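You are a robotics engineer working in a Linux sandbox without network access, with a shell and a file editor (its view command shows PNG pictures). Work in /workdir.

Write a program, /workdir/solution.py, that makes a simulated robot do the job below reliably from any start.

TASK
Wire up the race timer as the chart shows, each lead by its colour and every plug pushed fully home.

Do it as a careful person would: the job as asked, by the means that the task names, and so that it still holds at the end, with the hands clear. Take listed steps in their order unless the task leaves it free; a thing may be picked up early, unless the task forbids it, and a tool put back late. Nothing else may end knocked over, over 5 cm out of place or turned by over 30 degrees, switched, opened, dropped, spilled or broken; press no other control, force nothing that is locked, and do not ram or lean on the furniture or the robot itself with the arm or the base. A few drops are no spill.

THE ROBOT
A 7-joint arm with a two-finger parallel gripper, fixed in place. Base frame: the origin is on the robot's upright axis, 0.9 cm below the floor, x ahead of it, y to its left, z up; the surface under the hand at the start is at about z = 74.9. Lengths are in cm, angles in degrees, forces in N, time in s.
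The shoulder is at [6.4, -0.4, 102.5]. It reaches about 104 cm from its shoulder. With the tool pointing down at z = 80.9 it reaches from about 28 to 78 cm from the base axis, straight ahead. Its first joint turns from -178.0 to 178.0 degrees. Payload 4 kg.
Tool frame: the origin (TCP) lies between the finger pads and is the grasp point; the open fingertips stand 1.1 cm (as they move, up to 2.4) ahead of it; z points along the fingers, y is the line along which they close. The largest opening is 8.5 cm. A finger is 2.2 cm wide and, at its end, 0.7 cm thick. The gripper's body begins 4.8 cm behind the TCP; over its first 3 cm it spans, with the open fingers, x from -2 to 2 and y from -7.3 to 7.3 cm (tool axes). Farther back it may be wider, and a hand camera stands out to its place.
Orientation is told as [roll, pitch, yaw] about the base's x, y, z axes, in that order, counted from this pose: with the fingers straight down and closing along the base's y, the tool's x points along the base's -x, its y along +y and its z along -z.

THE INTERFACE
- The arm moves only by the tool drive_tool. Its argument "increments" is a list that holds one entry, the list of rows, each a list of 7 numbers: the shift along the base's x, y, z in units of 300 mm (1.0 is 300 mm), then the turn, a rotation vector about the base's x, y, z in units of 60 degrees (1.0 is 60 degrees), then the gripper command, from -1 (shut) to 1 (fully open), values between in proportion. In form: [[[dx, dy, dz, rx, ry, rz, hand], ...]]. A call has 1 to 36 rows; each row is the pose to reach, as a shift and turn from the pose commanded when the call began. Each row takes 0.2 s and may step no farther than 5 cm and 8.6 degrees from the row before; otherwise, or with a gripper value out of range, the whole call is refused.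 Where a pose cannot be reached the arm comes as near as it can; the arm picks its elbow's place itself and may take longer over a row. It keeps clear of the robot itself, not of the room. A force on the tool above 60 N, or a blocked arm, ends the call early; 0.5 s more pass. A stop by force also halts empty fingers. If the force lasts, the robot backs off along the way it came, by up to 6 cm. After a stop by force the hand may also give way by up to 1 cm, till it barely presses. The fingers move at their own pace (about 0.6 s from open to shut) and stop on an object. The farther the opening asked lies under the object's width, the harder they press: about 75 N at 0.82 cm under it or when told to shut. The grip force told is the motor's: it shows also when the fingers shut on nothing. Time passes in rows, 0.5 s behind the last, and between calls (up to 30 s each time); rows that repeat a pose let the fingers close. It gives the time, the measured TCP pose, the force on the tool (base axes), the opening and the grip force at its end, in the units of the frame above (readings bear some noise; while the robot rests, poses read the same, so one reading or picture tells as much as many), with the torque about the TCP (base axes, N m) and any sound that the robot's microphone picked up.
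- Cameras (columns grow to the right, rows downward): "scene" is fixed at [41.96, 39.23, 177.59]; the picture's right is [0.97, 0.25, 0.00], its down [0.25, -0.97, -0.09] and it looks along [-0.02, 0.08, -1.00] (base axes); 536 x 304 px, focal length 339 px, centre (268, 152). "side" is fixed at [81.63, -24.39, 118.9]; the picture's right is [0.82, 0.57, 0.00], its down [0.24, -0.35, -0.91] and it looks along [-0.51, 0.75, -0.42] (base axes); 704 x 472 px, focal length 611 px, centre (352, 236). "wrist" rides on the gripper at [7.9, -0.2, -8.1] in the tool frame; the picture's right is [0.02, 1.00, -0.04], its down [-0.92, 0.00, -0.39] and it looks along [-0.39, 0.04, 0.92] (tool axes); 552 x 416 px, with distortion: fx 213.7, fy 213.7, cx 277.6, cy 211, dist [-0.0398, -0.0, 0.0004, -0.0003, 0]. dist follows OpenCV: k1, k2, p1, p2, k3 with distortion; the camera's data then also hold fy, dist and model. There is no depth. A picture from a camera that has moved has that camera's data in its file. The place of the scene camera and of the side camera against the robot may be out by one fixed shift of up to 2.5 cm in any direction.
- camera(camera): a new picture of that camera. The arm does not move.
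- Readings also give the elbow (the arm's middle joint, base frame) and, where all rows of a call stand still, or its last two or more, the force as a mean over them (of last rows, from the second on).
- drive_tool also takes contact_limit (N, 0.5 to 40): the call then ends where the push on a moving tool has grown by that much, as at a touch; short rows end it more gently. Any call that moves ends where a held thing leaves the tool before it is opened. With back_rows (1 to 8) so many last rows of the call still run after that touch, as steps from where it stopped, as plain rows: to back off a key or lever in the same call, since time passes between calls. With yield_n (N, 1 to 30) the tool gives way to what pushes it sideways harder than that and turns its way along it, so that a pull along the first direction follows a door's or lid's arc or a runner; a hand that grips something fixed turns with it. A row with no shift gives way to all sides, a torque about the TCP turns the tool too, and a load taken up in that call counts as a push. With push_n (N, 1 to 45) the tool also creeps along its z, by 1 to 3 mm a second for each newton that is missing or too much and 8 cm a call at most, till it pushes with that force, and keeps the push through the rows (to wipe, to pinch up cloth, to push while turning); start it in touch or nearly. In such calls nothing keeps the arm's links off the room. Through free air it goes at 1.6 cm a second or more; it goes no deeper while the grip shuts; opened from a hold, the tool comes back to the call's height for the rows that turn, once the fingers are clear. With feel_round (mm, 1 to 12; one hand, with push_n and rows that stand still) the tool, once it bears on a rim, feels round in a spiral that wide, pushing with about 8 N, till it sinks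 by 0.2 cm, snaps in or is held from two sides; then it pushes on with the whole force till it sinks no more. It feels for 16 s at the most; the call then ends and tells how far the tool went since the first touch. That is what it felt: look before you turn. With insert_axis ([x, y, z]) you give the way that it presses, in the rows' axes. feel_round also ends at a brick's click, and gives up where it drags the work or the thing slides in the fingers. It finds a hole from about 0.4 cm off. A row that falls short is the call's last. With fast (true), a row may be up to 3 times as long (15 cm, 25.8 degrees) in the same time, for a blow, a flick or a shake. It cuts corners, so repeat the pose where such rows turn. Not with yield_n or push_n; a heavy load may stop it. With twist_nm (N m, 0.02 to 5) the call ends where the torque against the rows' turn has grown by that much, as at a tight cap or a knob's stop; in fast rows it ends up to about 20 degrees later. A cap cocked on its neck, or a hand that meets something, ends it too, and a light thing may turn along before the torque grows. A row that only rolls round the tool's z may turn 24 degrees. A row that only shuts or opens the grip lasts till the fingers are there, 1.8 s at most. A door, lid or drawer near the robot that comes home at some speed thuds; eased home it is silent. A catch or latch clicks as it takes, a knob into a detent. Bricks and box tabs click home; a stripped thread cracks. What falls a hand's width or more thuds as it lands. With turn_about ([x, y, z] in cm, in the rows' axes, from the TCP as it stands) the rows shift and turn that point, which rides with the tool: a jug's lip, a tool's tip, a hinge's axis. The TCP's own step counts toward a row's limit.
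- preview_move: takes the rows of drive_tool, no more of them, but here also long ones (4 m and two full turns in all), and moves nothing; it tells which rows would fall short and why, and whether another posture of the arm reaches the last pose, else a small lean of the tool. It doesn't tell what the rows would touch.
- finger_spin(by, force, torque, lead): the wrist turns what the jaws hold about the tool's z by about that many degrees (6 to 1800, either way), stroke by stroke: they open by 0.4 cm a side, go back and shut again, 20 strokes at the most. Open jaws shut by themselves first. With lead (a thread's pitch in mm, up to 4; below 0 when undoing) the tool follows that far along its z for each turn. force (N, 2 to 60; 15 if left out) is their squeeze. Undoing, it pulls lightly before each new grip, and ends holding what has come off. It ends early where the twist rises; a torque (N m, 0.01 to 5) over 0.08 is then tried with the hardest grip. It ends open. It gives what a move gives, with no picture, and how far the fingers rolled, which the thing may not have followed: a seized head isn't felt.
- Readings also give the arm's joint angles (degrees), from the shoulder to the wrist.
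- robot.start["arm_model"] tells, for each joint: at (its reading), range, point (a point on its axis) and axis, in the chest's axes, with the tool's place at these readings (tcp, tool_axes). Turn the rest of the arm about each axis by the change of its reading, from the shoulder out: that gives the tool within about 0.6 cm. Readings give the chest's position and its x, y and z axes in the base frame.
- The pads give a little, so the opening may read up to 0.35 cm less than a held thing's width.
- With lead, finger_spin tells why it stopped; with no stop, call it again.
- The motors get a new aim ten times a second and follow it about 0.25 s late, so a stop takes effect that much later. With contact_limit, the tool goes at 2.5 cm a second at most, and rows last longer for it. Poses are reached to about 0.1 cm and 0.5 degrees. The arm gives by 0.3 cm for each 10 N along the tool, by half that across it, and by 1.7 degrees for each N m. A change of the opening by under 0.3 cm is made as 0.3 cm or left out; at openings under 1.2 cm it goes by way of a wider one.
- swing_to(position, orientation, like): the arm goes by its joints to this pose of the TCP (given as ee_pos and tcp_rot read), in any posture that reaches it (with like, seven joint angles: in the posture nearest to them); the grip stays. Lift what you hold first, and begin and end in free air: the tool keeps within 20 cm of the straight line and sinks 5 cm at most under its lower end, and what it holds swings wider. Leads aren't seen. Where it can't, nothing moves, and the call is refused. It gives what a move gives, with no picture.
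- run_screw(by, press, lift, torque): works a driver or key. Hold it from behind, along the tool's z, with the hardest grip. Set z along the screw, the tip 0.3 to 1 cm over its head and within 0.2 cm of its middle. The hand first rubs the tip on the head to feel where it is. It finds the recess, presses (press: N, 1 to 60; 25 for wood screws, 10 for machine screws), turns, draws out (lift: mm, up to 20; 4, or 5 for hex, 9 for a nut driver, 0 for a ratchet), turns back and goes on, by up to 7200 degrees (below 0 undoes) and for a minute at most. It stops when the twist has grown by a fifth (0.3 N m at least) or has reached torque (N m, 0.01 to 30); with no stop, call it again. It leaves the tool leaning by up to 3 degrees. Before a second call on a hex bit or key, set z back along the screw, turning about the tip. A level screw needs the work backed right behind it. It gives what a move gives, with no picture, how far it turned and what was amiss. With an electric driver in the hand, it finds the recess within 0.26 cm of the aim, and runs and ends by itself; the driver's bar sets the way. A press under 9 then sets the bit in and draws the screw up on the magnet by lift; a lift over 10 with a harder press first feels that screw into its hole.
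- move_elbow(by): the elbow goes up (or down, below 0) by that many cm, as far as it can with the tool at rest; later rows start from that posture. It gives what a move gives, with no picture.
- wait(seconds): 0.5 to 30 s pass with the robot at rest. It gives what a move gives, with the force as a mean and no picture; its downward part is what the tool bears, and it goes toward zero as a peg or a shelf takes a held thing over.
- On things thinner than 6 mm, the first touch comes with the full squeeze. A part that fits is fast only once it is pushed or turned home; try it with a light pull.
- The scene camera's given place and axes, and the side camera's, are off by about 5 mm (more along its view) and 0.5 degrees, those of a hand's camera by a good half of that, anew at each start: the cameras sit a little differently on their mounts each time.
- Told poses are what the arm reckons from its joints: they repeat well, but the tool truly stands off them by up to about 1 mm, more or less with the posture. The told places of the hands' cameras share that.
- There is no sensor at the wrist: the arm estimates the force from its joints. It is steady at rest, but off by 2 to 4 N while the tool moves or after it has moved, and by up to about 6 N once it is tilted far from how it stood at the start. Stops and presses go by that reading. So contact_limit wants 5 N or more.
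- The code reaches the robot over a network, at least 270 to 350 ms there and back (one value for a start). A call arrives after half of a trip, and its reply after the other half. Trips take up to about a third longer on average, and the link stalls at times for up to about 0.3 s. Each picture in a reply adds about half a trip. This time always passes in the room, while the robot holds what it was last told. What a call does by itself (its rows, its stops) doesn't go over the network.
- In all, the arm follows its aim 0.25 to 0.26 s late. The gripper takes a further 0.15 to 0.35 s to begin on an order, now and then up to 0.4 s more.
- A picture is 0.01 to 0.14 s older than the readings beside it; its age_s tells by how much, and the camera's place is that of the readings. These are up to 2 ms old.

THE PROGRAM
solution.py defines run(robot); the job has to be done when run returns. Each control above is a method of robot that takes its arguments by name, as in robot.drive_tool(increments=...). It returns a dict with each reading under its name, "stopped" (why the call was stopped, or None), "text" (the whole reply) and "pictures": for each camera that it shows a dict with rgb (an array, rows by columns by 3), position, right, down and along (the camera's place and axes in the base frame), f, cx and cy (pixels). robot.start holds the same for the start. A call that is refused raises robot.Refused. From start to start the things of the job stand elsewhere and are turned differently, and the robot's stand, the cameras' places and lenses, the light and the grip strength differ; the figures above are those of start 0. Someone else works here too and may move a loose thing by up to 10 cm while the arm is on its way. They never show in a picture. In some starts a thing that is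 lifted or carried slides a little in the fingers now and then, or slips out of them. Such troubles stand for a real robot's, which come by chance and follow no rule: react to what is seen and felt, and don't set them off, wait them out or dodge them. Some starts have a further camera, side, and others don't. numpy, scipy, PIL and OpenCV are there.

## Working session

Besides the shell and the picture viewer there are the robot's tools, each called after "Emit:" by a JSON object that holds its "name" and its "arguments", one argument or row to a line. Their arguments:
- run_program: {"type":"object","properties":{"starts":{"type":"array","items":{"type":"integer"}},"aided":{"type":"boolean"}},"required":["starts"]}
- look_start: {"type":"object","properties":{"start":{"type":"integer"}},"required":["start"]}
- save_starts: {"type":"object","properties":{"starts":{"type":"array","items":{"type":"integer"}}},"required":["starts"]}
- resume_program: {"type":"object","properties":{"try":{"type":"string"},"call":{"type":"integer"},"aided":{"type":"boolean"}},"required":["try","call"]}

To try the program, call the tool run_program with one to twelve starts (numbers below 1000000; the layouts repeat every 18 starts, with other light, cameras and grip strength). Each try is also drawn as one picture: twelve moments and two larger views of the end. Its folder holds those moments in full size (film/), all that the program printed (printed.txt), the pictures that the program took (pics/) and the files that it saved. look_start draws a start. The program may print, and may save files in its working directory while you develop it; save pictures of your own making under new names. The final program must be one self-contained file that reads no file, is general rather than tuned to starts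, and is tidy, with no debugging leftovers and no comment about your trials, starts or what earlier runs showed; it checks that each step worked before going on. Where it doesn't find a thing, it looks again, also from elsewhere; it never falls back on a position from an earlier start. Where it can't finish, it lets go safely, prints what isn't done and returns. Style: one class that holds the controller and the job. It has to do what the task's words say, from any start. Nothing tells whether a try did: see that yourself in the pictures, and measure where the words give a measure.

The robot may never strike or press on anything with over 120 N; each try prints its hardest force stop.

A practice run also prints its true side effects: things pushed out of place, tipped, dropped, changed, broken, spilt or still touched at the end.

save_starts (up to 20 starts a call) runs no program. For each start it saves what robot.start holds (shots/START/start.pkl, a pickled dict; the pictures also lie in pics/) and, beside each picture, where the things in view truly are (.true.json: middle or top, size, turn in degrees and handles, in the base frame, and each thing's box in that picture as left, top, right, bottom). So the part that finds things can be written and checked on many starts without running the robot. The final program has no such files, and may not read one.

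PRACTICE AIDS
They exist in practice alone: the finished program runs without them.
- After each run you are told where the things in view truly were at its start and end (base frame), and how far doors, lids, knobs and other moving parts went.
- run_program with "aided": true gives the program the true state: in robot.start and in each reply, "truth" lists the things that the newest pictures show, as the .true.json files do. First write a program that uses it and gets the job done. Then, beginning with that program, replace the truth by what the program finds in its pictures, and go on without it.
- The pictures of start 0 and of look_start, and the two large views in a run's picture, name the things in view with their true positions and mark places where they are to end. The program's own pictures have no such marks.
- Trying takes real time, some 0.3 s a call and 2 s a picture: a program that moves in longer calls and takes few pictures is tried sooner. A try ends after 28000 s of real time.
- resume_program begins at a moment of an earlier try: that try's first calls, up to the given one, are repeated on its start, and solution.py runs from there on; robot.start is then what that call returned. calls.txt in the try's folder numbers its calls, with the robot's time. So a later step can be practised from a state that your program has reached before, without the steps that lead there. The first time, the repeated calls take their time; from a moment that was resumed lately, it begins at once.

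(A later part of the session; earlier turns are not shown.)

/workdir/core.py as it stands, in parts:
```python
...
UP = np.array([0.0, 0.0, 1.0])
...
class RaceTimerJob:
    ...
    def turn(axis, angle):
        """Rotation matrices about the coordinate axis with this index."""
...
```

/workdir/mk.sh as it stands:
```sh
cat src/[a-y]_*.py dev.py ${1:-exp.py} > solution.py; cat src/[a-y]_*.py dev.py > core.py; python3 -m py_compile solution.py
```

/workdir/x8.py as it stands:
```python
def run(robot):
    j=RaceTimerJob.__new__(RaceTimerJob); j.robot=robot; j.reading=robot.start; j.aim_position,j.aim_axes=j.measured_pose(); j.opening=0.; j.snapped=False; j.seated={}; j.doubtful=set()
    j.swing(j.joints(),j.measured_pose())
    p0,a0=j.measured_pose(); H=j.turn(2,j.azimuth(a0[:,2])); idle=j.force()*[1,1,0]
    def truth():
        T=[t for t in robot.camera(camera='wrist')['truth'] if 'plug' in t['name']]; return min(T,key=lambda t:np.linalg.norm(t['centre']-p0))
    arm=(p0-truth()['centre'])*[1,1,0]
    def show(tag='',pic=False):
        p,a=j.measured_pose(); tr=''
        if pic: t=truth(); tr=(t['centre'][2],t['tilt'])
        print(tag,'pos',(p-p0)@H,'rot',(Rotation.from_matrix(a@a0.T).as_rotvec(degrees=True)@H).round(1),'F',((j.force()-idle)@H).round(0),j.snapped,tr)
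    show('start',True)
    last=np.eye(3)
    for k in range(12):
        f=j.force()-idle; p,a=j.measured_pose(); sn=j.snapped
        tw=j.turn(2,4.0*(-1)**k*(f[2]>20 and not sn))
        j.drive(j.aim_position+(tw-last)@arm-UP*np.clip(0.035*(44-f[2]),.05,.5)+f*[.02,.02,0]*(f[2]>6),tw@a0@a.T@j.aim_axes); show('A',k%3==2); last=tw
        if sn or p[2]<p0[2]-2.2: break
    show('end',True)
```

Emit:
{"name": "resume_program", "arguments": {
  "try": "021_start1013",
  "call": 198,
  "aided": true
}}

```text
start 1013: the program ran to its end; ended at 472 s after 12 calls; force stops 0; side effects: timer blue lead a is still touched; picture: runs/027_start1013/film.png
truly, at the start (base frame, cm): yellow timer lead middle [40.6, 43.9, 74.4]; yellow plug middle [36.1, 48.6, 74.8], turned -114.0 degrees; yellow plug middle [33.8, 45.3, 74.8], turned -134.0 degrees; green timer lead middle [49.6, 54.4, 74.3]; green plug middle [35.0, 59.2, 74.8], turned -41.0 degrees; green plug middle [52.2, 36.7, 74.8], turned -8.0 degrees; red timer lead middle [65.4, 16.8, 74.4]; red plug middle [61.3, 0.5, 74.8], turned -72.0 degrees; red plug middle [52.8, 23.6, 74.8], turned -61.0 degrees; blue timer lead middle [61.6, 19.3, 74.4]; blue plug middle [62.5, 13.8, 74.8], turned -56.0 degrees; blue plug middle [52.3, 16.7, 74.8], turned -42.0 degrees
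truly, at the end (base frame, cm): yellow timer lead middle [24.7, 42.3, 85.6]; yellow plug middle [21.4, 44.9, 79.7], turned 19.0 degrees; yellow plug middle [26.8, 37.0, 79.8], turned 44.0 degrees; green timer lead middle [49.6, 54.4, 74.3]; green plug middle [35.0, 59.2, 74.8], turned -41.0 degrees; green plug middle [52.2, 36.7, 74.8], turned -8.0 degrees; red timer lead middle [61.1, 5.0, 75.8]; red plug middle [60.1, -2.0, 74.8], turned -132.0 degrees; red plug middle [49.9, 22.6, 74.8], turned -146.0 degrees; blue timer lead middle [55.7, 2.7, 82.4]; blue plug middle [50.1, 2.8, 79.5], turned 180.0 degrees; blue plug middle [58.0, 6.7, 75.6], turned -170.0 degrees
start pos [0. 0. 0.] rot [0. 0. 0.] F [ 0.  0. -4.] False (80.0, 3)
A pos [-0.01 -0.   -0.01] rot [ 0.1 -0.3 -0. ] F [-0. -2.  6.] False 
A pos [-0.03 -0.   -0.04] rot [ 0.2 -0.5 -0.1] F [-1. -3. 17.] False 
A pos [ 0.    0.   -0.08] rot [-0.  -0.2 -0.1] F [-0. -2. 26.] False (79.9, 3)
A pos [ 0.01  0.07 -0.14] rot [ 0.2 -0.1 -3.8] F [ 1. -5. 35.] False 
A pos [ 0.06 -0.11 -0.51] rot [0.1 0.2 3.7] F [ 0. -2. 35.] True 
A pos [ 0.03 -0.04 -0.52] rot [ 0.1 -0.1  0.4] F [ 0. -3. 40.] True (79.5, 2)
end pos [ 0.03 -0.04 -0.52] rot [ 0.1 -0.1  0.4] F [ 0. -3. 40.] True (79.5, 2)
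```

Emit:
{"name": "resume_program", "arguments": {
  "try": "022_start88",
  "call": 249,
  "aided": true
}}

```text
start 88: the program ran to its end; ended at 565 s after 20 calls; force stops 0; side effects: timer red lead a is still touched; picture: runs/028_start88/film.png
truly, at the start (base frame, cm): yellow timer lead middle [29.3, 71.7, 73.9]; yellow plug middle [21.5, 66.4, 74.3], turned -27.0 degrees; yellow plug middle [35.9, 66.3, 74.3], turned 7.0 degrees; green timer lead middle [33.2, 71.0, 74.3]; green plug middle [17.4, 68.6, 74.3], turned -23.0 degrees; green plug middle [41.9, 57.7, 74.7], turned -10.0 degrees; red timer lead middle [66.1, 30.2, 74.1]; red plug middle [67.0, 12.6, 74.3], turned -52.0 degrees; red plug middle [50.1, 38.3, 74.3], turned -81.0 degrees; blue timer lead middle [64.4, 31.0, 74.2]; blue plug middle [59.9, 22.9, 74.3], turned -43.0 degrees; blue plug middle [58.3, 32.0, 74.3], turned -56.0 degrees
truly, at the end (base frame, cm): yellow timer lead middle [20.0, 53.3, 84.9]; yellow plug middle [16.7, 56.9, 79.0], turned 4.0 degrees; yellow plug middle [23.3, 48.8, 79.0], turned 5.0 degrees; green timer lead middle [33.2, 71.0, 74.3]; green plug middle [17.4, 68.6, 74.3], turned -23.0 degrees; green plug middle [41.9, 57.7, 74.7], turned -10.0 degrees; red timer lead middle [45.6, 23.8, 81.0]; red plug middle [55.0, 9.5, 79.8], turned 90.0 degrees; red plug middle [35.8, 41.6, 74.4], turned -148.0 degrees; blue timer lead middle [46.2, 22.8, 84.4]; blue plug middle [48.7, 17.1, 78.8], turned 12.0 degrees; blue plug middle [42.2, 25.2, 78.8], turned -2.0 degrees
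start pos [0. 0. 0.] rot [0. 0. 0.] F [0. 0. 0.] False (80.1, 5)
A pos [-0.03 -0.01 -0.04] rot [-0.1 -0.3  0.1] F [-1.  2.  8.] False 
A pos [-0.04  0.   -0.06] rot [-0.3 -0.6 -0.1] F [-1.  1. 15.] False 
A pos [-0.05 -0.03 -0.07] rot [-0.1 -0.7  0.3] F [-1.  2. 22.] False (80.0, 4)
A pos [-0.07  0.15 -0.1 ] rot [-0.4 -0.8 -3.8] F [-1.  1. 32.] False 
A pos [-0.06 -0.18 -0.13] rot [ 0.5 -0.8  3.6] F [-1.  4. 39.] False 
A pos [-0.04  0.15 -0.12] rot [-1.  -0.3 -3.3] F [-2.  1. 39.] False (80.0, 4)
A pos [-0.09 -0.14 -0.13] rot [ 0.6 -0.   3.1] F [ 1.  0. 42.] False 
A pos [-0.09  0.15 -0.16] rot [-0.7  0.  -3.2] F [-2. -1. 41.] False 
A pos [-0.11 -0.15 -0.18] rot [ 0.4 -0.1  3.4] F [-1. -1. 43.] False (79.9, 4)
A pos [-0.12  0.13 -0.22] rot [-0.5 -0.1 -3.1] F [-1. -1. 42.] False 
A pos [-0.15 -0.15 -0.24] rot [ 0.5 -0.1  3.3] F [ 1.  1. 43.] False 
A pos [-0.13  0.16 -0.25] rot [-0.7 -0.1 -3.4] F [-2. -1. 42.] False (79.8, 3)
end pos [-0.13  0.16 -0.25] rot [-0.7 -0.1 -3.4] F [-2. -1. 42.] False (79.8, 3)
```

```bash
cd /workdir && python3 - <<'E'
s=open('x8.py').read()
s=s.replace("arm=(p0-truth()['centre'])*[1,1,0]","arm=(p0-truth()['centre'])+UP*2.3")
s=s.replace("tw=j.turn(2,4.0*(-1)**k*(f[2]>20 and not sn))","tw=Rotation.from_rotvec((UP*4*(-1)**k+a0[:,1]*3*(-1)**(k//2))*(f[2]>20 and not sn),degrees=True).as_matrix()")
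open('x8.py','w').write(s)
E
./mk.sh x8.py
```

```text
(no output)
```

Emit:
{"name": "resume_program", "arguments": {
  "try": "022_start88",
  "call": 249,
  "aided": true
}}

```text
start 88: the program ran to its end; ended at 557 s after 13 calls; force stops 0; side effects: timer red lead a is still touched; picture: runs/029_start88/film.png
truly, at the start (base frame, cm): yellow timer lead middle [29.3, 71.7, 73.9]; yellow plug middle [21.5, 66.4, 74.3], turned -27.0 degrees; yellow plug middle [35.9, 66.3, 74.3], turned 7.0 degrees; green timer lead middle [33.2, 71.0, 74.3]; green plug middle [17.4, 68.6, 74.3], turned -23.0 degrees; green plug middle [41.9, 57.7, 74.7], turned -10.0 degrees; red timer lead middle [66.1, 30.2, 74.1]; red plug middle [67.0, 12.6, 74.3], turned -52.0 degrees; red plug middle [50.1, 38.3, 74.3], turned -81.0 degrees; blue timer lead middle [64.4, 31.0, 74.2]; blue plug middle [59.9, 22.9, 74.3], turned -43.0 degrees; blue plug middle [58.3, 32.0, 74.3], turned -56.0 degrees
truly, at the end (base frame, cm): yellow timer lead middle [20.0, 53.3, 84.9]; yellow plug middle [16.7, 56.9, 79.0], turned 4.0 degrees; yellow plug middle [23.3, 48.8, 79.0], turned 5.0 degrees; green timer lead middle [33.2, 71.0, 74.3]; green plug middle [17.4, 68.6, 74.3], turned -23.0 degrees; green plug middle [41.9, 57.7, 74.7], turned -10.0 degrees; red timer lead middle [45.5, 23.6, 80.5]; red plug middle [55.0, 9.4, 78.0], turned 94.0 degrees; red plug middle [35.8, 41.6, 74.4], turned -148.0 degrees; blue timer lead middle [46.3, 22.8, 84.4]; blue plug middle [48.7, 17.1, 78.8], turned 12.0 degrees; blue plug middle [42.2, 25.2, 78.8], turned -2.0 degrees
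start pos [0. 0. 0.] rot [0. 0. 0.] F [0. 0. 0.] False (80.1, 5)
A pos [-0.03 -0.01 -0.04] rot [-0.1 -0.3  0.1] F [-1.  2.  8.] False 
A pos [-0.04  0.   -0.06] rot [-0.3 -0.6 -0.1] F [-1.  1. 15.] False 
A pos [-0.05 -0.04 -0.08] rot [ 0.  -0.8  0.2] F [-1.  1. 24.] False (80.0, 4)
A pos [-0.04  0.18 -0.04] rot [-0.8  1.3 -3.3] F [-3.  2. 32.] False 
A pos [-0.31 -0.13 -1.87] rot [ 0.4 -0.2  3.1] F [ 1. -2. 11.] False 
A pos [-0.31 -0.05 -2.06] rot [ 0.3 -0.2  0.2] F [-3. -2. 14.] True (78.0, 1)
A pos [-0.32 -0.03 -2.08] rot [-0.2 -0.4  0.2] F [-2.  1. 24.] True 
end pos [-0.32 -0.03 -2.08] rot [-0.2 -0.4  0.2] F [-2.  1. 24.] True (78.0, 0)
```

```bash
cd /workdir && python3 - <<'E'
import re,glob,numpy as np,collections
np.set_printoptions(precision=2,suppress=True,linewidth=200)
D=collections.defaultdict(list)
for d in glob.glob('runs/019_*')+glob.glob('runs/022_*')+glob.glob('runs/014_*'):
    R=dict(re.findall(r'RISE (\w+) (\S+)',open(d+'/dev.txt').read())); m=np.median([float(x) for x in R.values()])
    for k,v in R.items(): D[k].append(float(v)-m)
for k,v in D.items(): print(k,len(v),'%.3f %.3f'%(np.mean(v),np.std(v)),np.sort(v)[-5:])
E
```

```text
SUPPLY 32 0.024 0.044 [0.05 0.1  0.1  0.1  0.15]
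START 32 -0.029 0.042 [0.   0.   0.   0.05 0.1 ]
A 32 0.009 0.045 [0.05 0.05 0.05 0.1  0.15]
B 32 0.026 0.028 [0.05 0.05 0.05 0.08 0.1 ]
D 32 0.023 0.031 [0.05 0.05 0.08 0.08 0.1 ]
C 32 -0.004 0.035 [0.03 0.03 0.05 0.05 0.05]
DISPLAY 32 -0.043 0.057 [-0.    0.    0.05  0.05  0.05]
GOAL 32 -0.020 0.041 [0.   0.05 0.05 0.05 0.05]
```

```bash
cd /workdir && cat src/g_job.py && cat mk.sh
```

```text
    # ------------------------------------------------------------------ finding a plug

    def open_sockets(self, colour):
        return [name for name in self.wiring[colour] if name not in self.seated]

    def look_round(self, middle, distance, sights):
        """Pictures of a place, one for each of these rows of SEARCH_VIEWS."""
        views = []
        for aside, beyond, turned, tilt in sights:
            views += self.look_at(middle + self.row.way * aside + self.row.away * beyond, distance, spread=0.3,
                                  wish=self.leaning(self.row.heading + turned / 2, tilt) @ self.turn(0, turned / 2))
        return views

    def locate(self, colour):
        """Looks for the lead's loose plugs, from more and more places until they are all found."""
        wanted, anchor = len(self.open_sockets(colour)), self.anchor_of(colour)
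        middle = np.mean([self.sockets[name] for name in self.wiring[colour]], 0) + self.row.away * 13
        if anchor is not None and self.span_of(colour) < 15:
            middle = anchor + self.row.away * 8
        middle[2] = self.bench + 1.0
        views = self.look_round(middle, 27, SEARCH_VIEWS[:3])
        if len(views) == 3 and self.dragging(views):
            self.shake_off(middle)
            views = self.look_round(middle, 27, SEARCH_VIEWS[:3])
        plugs = self.find_plugs(views, colour, middle, 34)[:wanted]
        for sight in SEARCH_VIEWS[3:]:
            if len(plugs) == wanted or (plugs and len(views) >= 5):
                break
            views += self.look_round(middle, 27, [sight])
            plugs = self.find_plugs(views, colour, middle, 34)[:wanted]
        self.trace_leads(views, middle, 30)
        return plugs, views

    def inspect(self, plug, views):
        """Measures a plug anew from close by, which adds to the views; gives None if it isn't there."""
        earlier = len(views) - 2
        for _ in range(1 if plug.flat else 2):
            views += self.look_at(plug.position, 18, views[earlier:], spread=0.5, colour=plug.colour)
        plug = self.plug_at(views, plug.colour, plug.position)
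        self.trace_leads(views, plug.position, 14)
        return plug if plug.flaw < 0.33 else None

    def still_there(self, plug):
        """Tells from a new picture whether the plug lies as it was measured."""
        cutouts = [self.cutout(self.photo(), plug.colour, plug.position, 0.1)]
        shifts = np.array(list(product(np.arange(-1.2, 1.3, 0.2), repeat=2))) @ cutouts[0].axes.T[:2]
        costs = (self.mismatch(cutouts, plug.colour, plug.position + shifts, plug.axes, reach=0.7) ** 2).sum(-1)
        here = costs[np.linalg.norm(shifts, axis=-1) < 0.3].min()
        return here < min(costs.min() + 0.25, 1.5)

    # ------------------------------------------------------------------ handling a plug

    def holding(self, grip):
        """Whether the jaws have the plug, by its faces or its edges; a cord is too thin to be told from nothing."""
        return grip.plug.cord > 0 or 1.0 < self.reading["grip_width"] < 2.15

    def close_on(self, grip):
        """From the posture before a grip, brings the jaws round the plug and shuts them; tells whether they hold it."""
        if grip.opening != self.opening:
            self.drive(opening=grip.opening)
        self.drive(grip.position + grip.axes[:, 2] * 0.25 * (grip.plug.cord > 0), grip.axes, step=0.4, contact_limit=9)
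        short = (grip.position - self.aim_position) @ grip.axes[:, 2]
        if short < 0.35:
            self.drive(opening=0.0)
            grip.hold = grip.hold + [0.0, 0.0, max(short, 0.0)]
            if self.holding(grip):
                return True
        self.let_go()
        return False

    def let_go(self, widest=OPEN):
        """Opens the jaws as far as there is room and draws them back, stepping aside if a cord catches on a finger."""
        least = max(self.opening, NARROW, min(self.reading["grip_width"], 2.0) + 0.6)
        self.drive(opening=max([least] + [opening for opening in np.arange(widest, least, -0.7)
                                          if self.hand_gaps(self.aim_position, self.aim_axes, opening, [])[0] > 0.1]))
        for _ in range(4):
            if self.drive(self.aim_position - self.aim_axes[:, 2] * RETREAT, step=0.5, contact_limit=8):
                break
            self.drive(self.aim_position + self.aim_axes @ [2.5, 0.0, 1.0], step=0.5, contact_limit=12)
        if self.opening != OPEN:
            self.drive(opening=OPEN)

    def shake_off(self, place):
        """Frees the hand of a lead that hangs on it, by opening it and turning it to and fro above a place."""
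        for turned, height in ((0, 15), (60, 15), (-60, 15), (0, 24)):
            axes = self.leaning(self.azimuth(place - self.shoulder) + turned, 0)
            self.travel(self.inverse(place + UP * height, axes, 0.0, 1))
            self.drive(opening=WIDE)
        self.drive(opening=OPEN)

    def carry(self, move):
        """Lifts the plug and takes it along its route; where that fails, it is put back."""
        self.drive(self.aim_position + UP * LIFT, step=1.0)
        for passed, joints in enumerate(move.route[1:], 1):
            if not (self.holding(move.grip) and self.swing(joints) and self.holding(move.grip)):
                self.lay_down(move.grip, move.route[:passed][::-1])
                return False
        return True

    def lay_down(self, grip, route=()):
        """Takes the plug along a route, if it is still in the hand, lowers it and lets go."""
        if all(self.holding(grip) and self.swing(joints) for joints in route) and self.holding(grip):
            self.drive(self.aim_position - UP * LIFT, step=0.4, contact_limit=8)
        self.let_go(WIDE)

    def follow_slide(self, grip):
        """Looks at the held plug and brings the grip up to date if the plug has moved between the jaws."""
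        hold, slant, flaw = self.fit_held(self.photo(), grip)
        hold[1] = 0.0
        turned = abs(slant - grip.slant) > 11 and grip.slant > 55 and self.reading["grip_width"] < 1.7
        if flaw < 0.35 and (turned or np.linalg.norm(hold - grip.hold) > 0.15):
            grip.hold, grip.slant = hold, slant if turned else grip.slant

    def finger_room(self):
        """How far the fingers are above the housings."""
        return self.finger_height(*self.measured_pose()) - self.row.origin[2]

    def press(self, grip, axes, idle, limit):
        """Pushes down step by step, up to a force or until the plug has snapped in and bears.

        The tool gives way sideways, but it is steered to keep these axes, as a tilted plug jams.
        """
        for _ in range(20):
            (position, bent), force, snapped = self.measured_pose(), self.force() - idle, self.snapped
            needed = 20.0 if snapped else limit
            sideways = force * [0.02, 0.02, 0.0] * (force[2] > 6.0)
            self.drive(self.aim_position + sideways - UP * np.clip(0.035 * (needed + 3 - force[2]), 0.12, 0.5),
                       axes @ bent.T @ self.aim_axes)
            push = self.force()[2] - idle[2]
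            stalled = force[2] > max(push, 37.0) and self.measured_pose()[0][2] > position[2] - 0.03
            if snapped == self.snapped and (push > needed or stalled):
                break
            if self.finger_room() < -0.05 or not self.holding(grip):
                break

    def ease_off(self):
        """Takes the push off without pulling."""
        position, axes = self.measured_pose()
        self.drive(position - UP * 0.1, axes)

    def feel_for_hole(self, grip, axes):
        """Rubs the pin round till it sinks, relaxes the arm and turns the tool back to these axes about the tip."""
        tip = grip.hold - axes.T @ UP * (BODY_HALF[2] + self.pin_length(grip.colour))
        self.drive(rest=5, push_n=12, feel_round=7, insert_axis=[0, 0, -1])
        self.swing(self.joints(), self.measured_pose())
        self.drive(self.aim_position + (self.aim_axes - axes) @ tip - UP * 0.3, axes)

    def held_up(self, height):
        """Whether the plug has not snapped in and the tool is still above this height."""
        return not self.snapped and self.measured_pose()[0][2] > height

    def push_home(self, grip, name, idle, rim):
        """Pushes a plug that stands in its socket home, with a new grip if it jams; tells whether it snapped in."""
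        axes = self.leaning(self.azimuth(self.aim_axes[:, 2]), grip.slant)
        for regrip in (False, True, True):
            if regrip:
                grip.hold = UP * 1.5 + self.turn(1, -grip.slant)[:, 2] * 0.35
                self.drive(opening=OPEN)
                self.drive(self.seat_of(name) + UP * 0.5 * (not self.snapped) - axes @ grip.hold, axes, step=0.4,
                           contact_limit=12)
                self.drive(opening=0.0)
            if not self.holding(grip):
                return False
            self.press(grip, axes, idle, FULL_PUSH)
            clean = self.snapped and self.finger_room() > 0.25
            self.ease_off()
            if (clean and self.snapped) or self.held_up(rim):
                break
        return self.snapped

    def insert(self, grip, name, home, axes):
        """Lowers the plug to where the tool has it home, feeling for the hole if need be; tells whether it took."""
        pin = self.pin_length(grip.colour)
        rim = home[2] + max(pin - 0.6, 0.6 * pin)
        self.drive(home + UP * (pin + 1.2), axes, step=1.0)
        self.aim_position, self.aim_axes = self.measured_pose()
        if not (self.drive(home + UP * (pin + 0.6), axes) and self.holding(grip)):
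            return False
        idle, self.snapped = self.force(), False
        self.press(grip, axes, idle, LIGHT_PUSH)
        if self.held_up(rim) and self.holding(grip):
            self.ease_off()
            self.feel_for_hole(grip, axes)
        if self.held_up(max(rim, home[2] + 0.9)):
            self.ease_off()
            return False
        return self.push_home(grip, name, idle, rim)

    def plug_in(self, move):
        """Puts the held plug into its socket and pushes it home; one that doesn't take is laid back."""
        grip, name = move.grip, move.socket
        waiting, heading = (self.aim_position, self.aim_axes), self.azimuth(self.aim_axes[:, 2])
        for ahead in (0.0, -0.5, 0.5):
            self.follow_slide(grip)
            axes = self.leaning(heading, grip.slant)
            home = self.seat_of(name) - axes @ grip.hold + self.level(heading) * ahead
            joints = self.inverse_near(home, axes, self.joints())
            if not (self.joint_room(joints) > 0 and self.posture_gaps(joints, HOLDING, [])[0] > -0.3):
                break
            if self.insert(grip, name, home, axes):
                self.seated[name] = grip.colour
                self.seated_axes[name] = axes @ self.turn(1, -grip.slant)
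                self.tried.clear()
                self.let_go()
                return
            if not self.holding(grip):
                break
            self.drive(np.array([*self.aim_position[:2], waiting[0][2] + 0.5]), step=0.5)
            self.aim_position, self.aim_axes = self.measured_pose()
            self.drive(*waiting, step=1.0)
        self.lay_down(grip, move.route[-2::-1])

    def confirm(self, name):
        """Makes sure of a plug that may have come loose: it is pressed home again, or its socket counts as open."""
        colour, seat = self.seated[name], self.seat_of(name)
        views = self.look_round(seat, 22, SEARCH_VIEWS[:3])
        self.trace_leads(views, seat, 20)
        gone = self.vacant(name, views)
        del self.seated[name]
        if gone:
            return
        plug = Record(colour=colour, position=seat + UP * 0.3, axes=self.seated_axes[name], cord=0.0)
        grips = self.best_grips(plug, SLANT_COSTS, 3)
        grip = next((grip for grip in grips if self.travel(grip.before) and self.close_on(grip)), None)
        if grip:
            self.snapped = False
            self.press(grip, grip.axes, self.force(), FULL_PUSH)
            self.ease_off()
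        self.seated[name] = colour
        if grip:
            self.let_go()

    def next_move(self, colour):
        """Looks at the lead and plans what to do with it next; what has been tried in vain counts as costlier."""
        names = self.open_sockets(colour)
        plugs, views = self.locate(colour)
        pairs = min((list(zip(plugs, order)) for order in permutations(names)),
                    key=lambda pairs: sum(((plug.position - self.sockets[name]) ** 2).sum() for plug, name in pairs))
        moves, measured = [], []

        def consider(move, kind, extra):
            if move:
                move.kind = kind
                move.cost += extra + max(move.grip.cost - 12, 0) + 9 * self.tried[colour, kind]
                moves.append(move)

        def none_under(cost):
            return all(move.cost >= cost for move in moves)

        for plug, name in sorted(pairs, key=lambda pair: names.index(pair[1])):
            plug = self.inspect(plug, views) if none_under(23) else None
            if plug:
                measured.append(plug)
                consider(self.plan_seating(plug, name), name, 8 * names.index(name))
        for plug in measured:
            if none_under(28):
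                consider(self.plan_laying(plug), "laying", 22)
            if none_under(36):
                consider(self.plan_cord_pull(colour, plug), "pull", 22)
        if not measured:
            self.tried[colour, "search"] += 1
            if self.tried[colour, "search"] > 1:
                consider(self.plan_cord_pull(colour, next(iter(plugs), None)), "pull", 0)
        return min(moves, key=lambda move: move.cost, default=None)

    def serve(self, colour):
        """One attempt to get the lead's next plug in, or at least to where it can be taken better."""
        move = self.next_move(colour)
        if not move:
            return
        self.tried[colour, move.kind] += 1
        grip = move.grip
        if not (self.travel(grip.before) and (grip.plug.cord or self.still_there(grip.plug)) and self.close_on(grip)):
            return
        if self.carry(move):
            if move.socket:
                self.plug_in(move)
            else:
                self.lay_down(grip)
        if self.anchor_of(colour) is not None:
            self.lead_points[colour] = self.arch_of(colour)

    # ------------------------------------------------------------------ the job

    def settle_doubts(self):
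        for name in sorted(self.doubtful):
            self.doubtful.discard(name)
            if name in self.seated:
                self.confirm(name)

    def check_sockets(self):
        """Looks along the row, from above and from low down, for plugs that have come out or ridden up."""
        for along in (30, 13, -13, -30):
            middle = self.row.origin + self.row.way * along
            above, beside = self.look_round(middle, 26, SEARCH_VIEWS[:3]), []
            self.trace_leads(above, middle, 20)
            for _ in range(3):
                beside += self.look_at(middle + UP, 18, beside, slants=(55, 65))
            for name in (name for name in self.seated if abs(SOCKETS[name] - along) < 8):
                if self.vacant(name, above) or (beside and self.rise_of(name, beside) > 0.28):
                    self.doubtful.add(name)
        self.settle_doubts()

    def wire_up(self):
        """One round over the leads that are still loose; the short ones go first, as the long ones arch over them."""
        for colour in sorted(self.wiring, key=self.span_of):
            for _ in range(10):
                if self.open_sockets(colour):
                    self.serve(colour)
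                    self.settle_doubts()
        self.check_sockets()

    def run(self):
        self.drive(opening=OPEN)
        if not (self.survey() or self.survey()):
            print("Not done: the timer's sockets or the chart were not found, so nothing is wired.")
            return
        for _ in range(4):
            try:
                self.wire_up()
            except (self.robot.Refused, ValueError) as error:
                print(f"A step had to be given up: {error}")
                self.let_go()
                continue
            if len(self.seated) == len(SOCKETS) and not self.doubtful:
                break
        self.look_at(self.row.origin, 45, spread=0.2, wish=self.leaning(self.row.heading, 12))
        for colour, names in self.wiring.items():
            for name in names:
                if name not in self.seated or name in self.doubtful:
                    print(f"Not done: the {colour} lead is not home in socket {name}.")
cat src/[a-y]_*.py dev.py ${1:-exp.py} > solution.py; cat src/[a-y]_*.py dev.py > core.py; python3 -m py_compile solution.py
```

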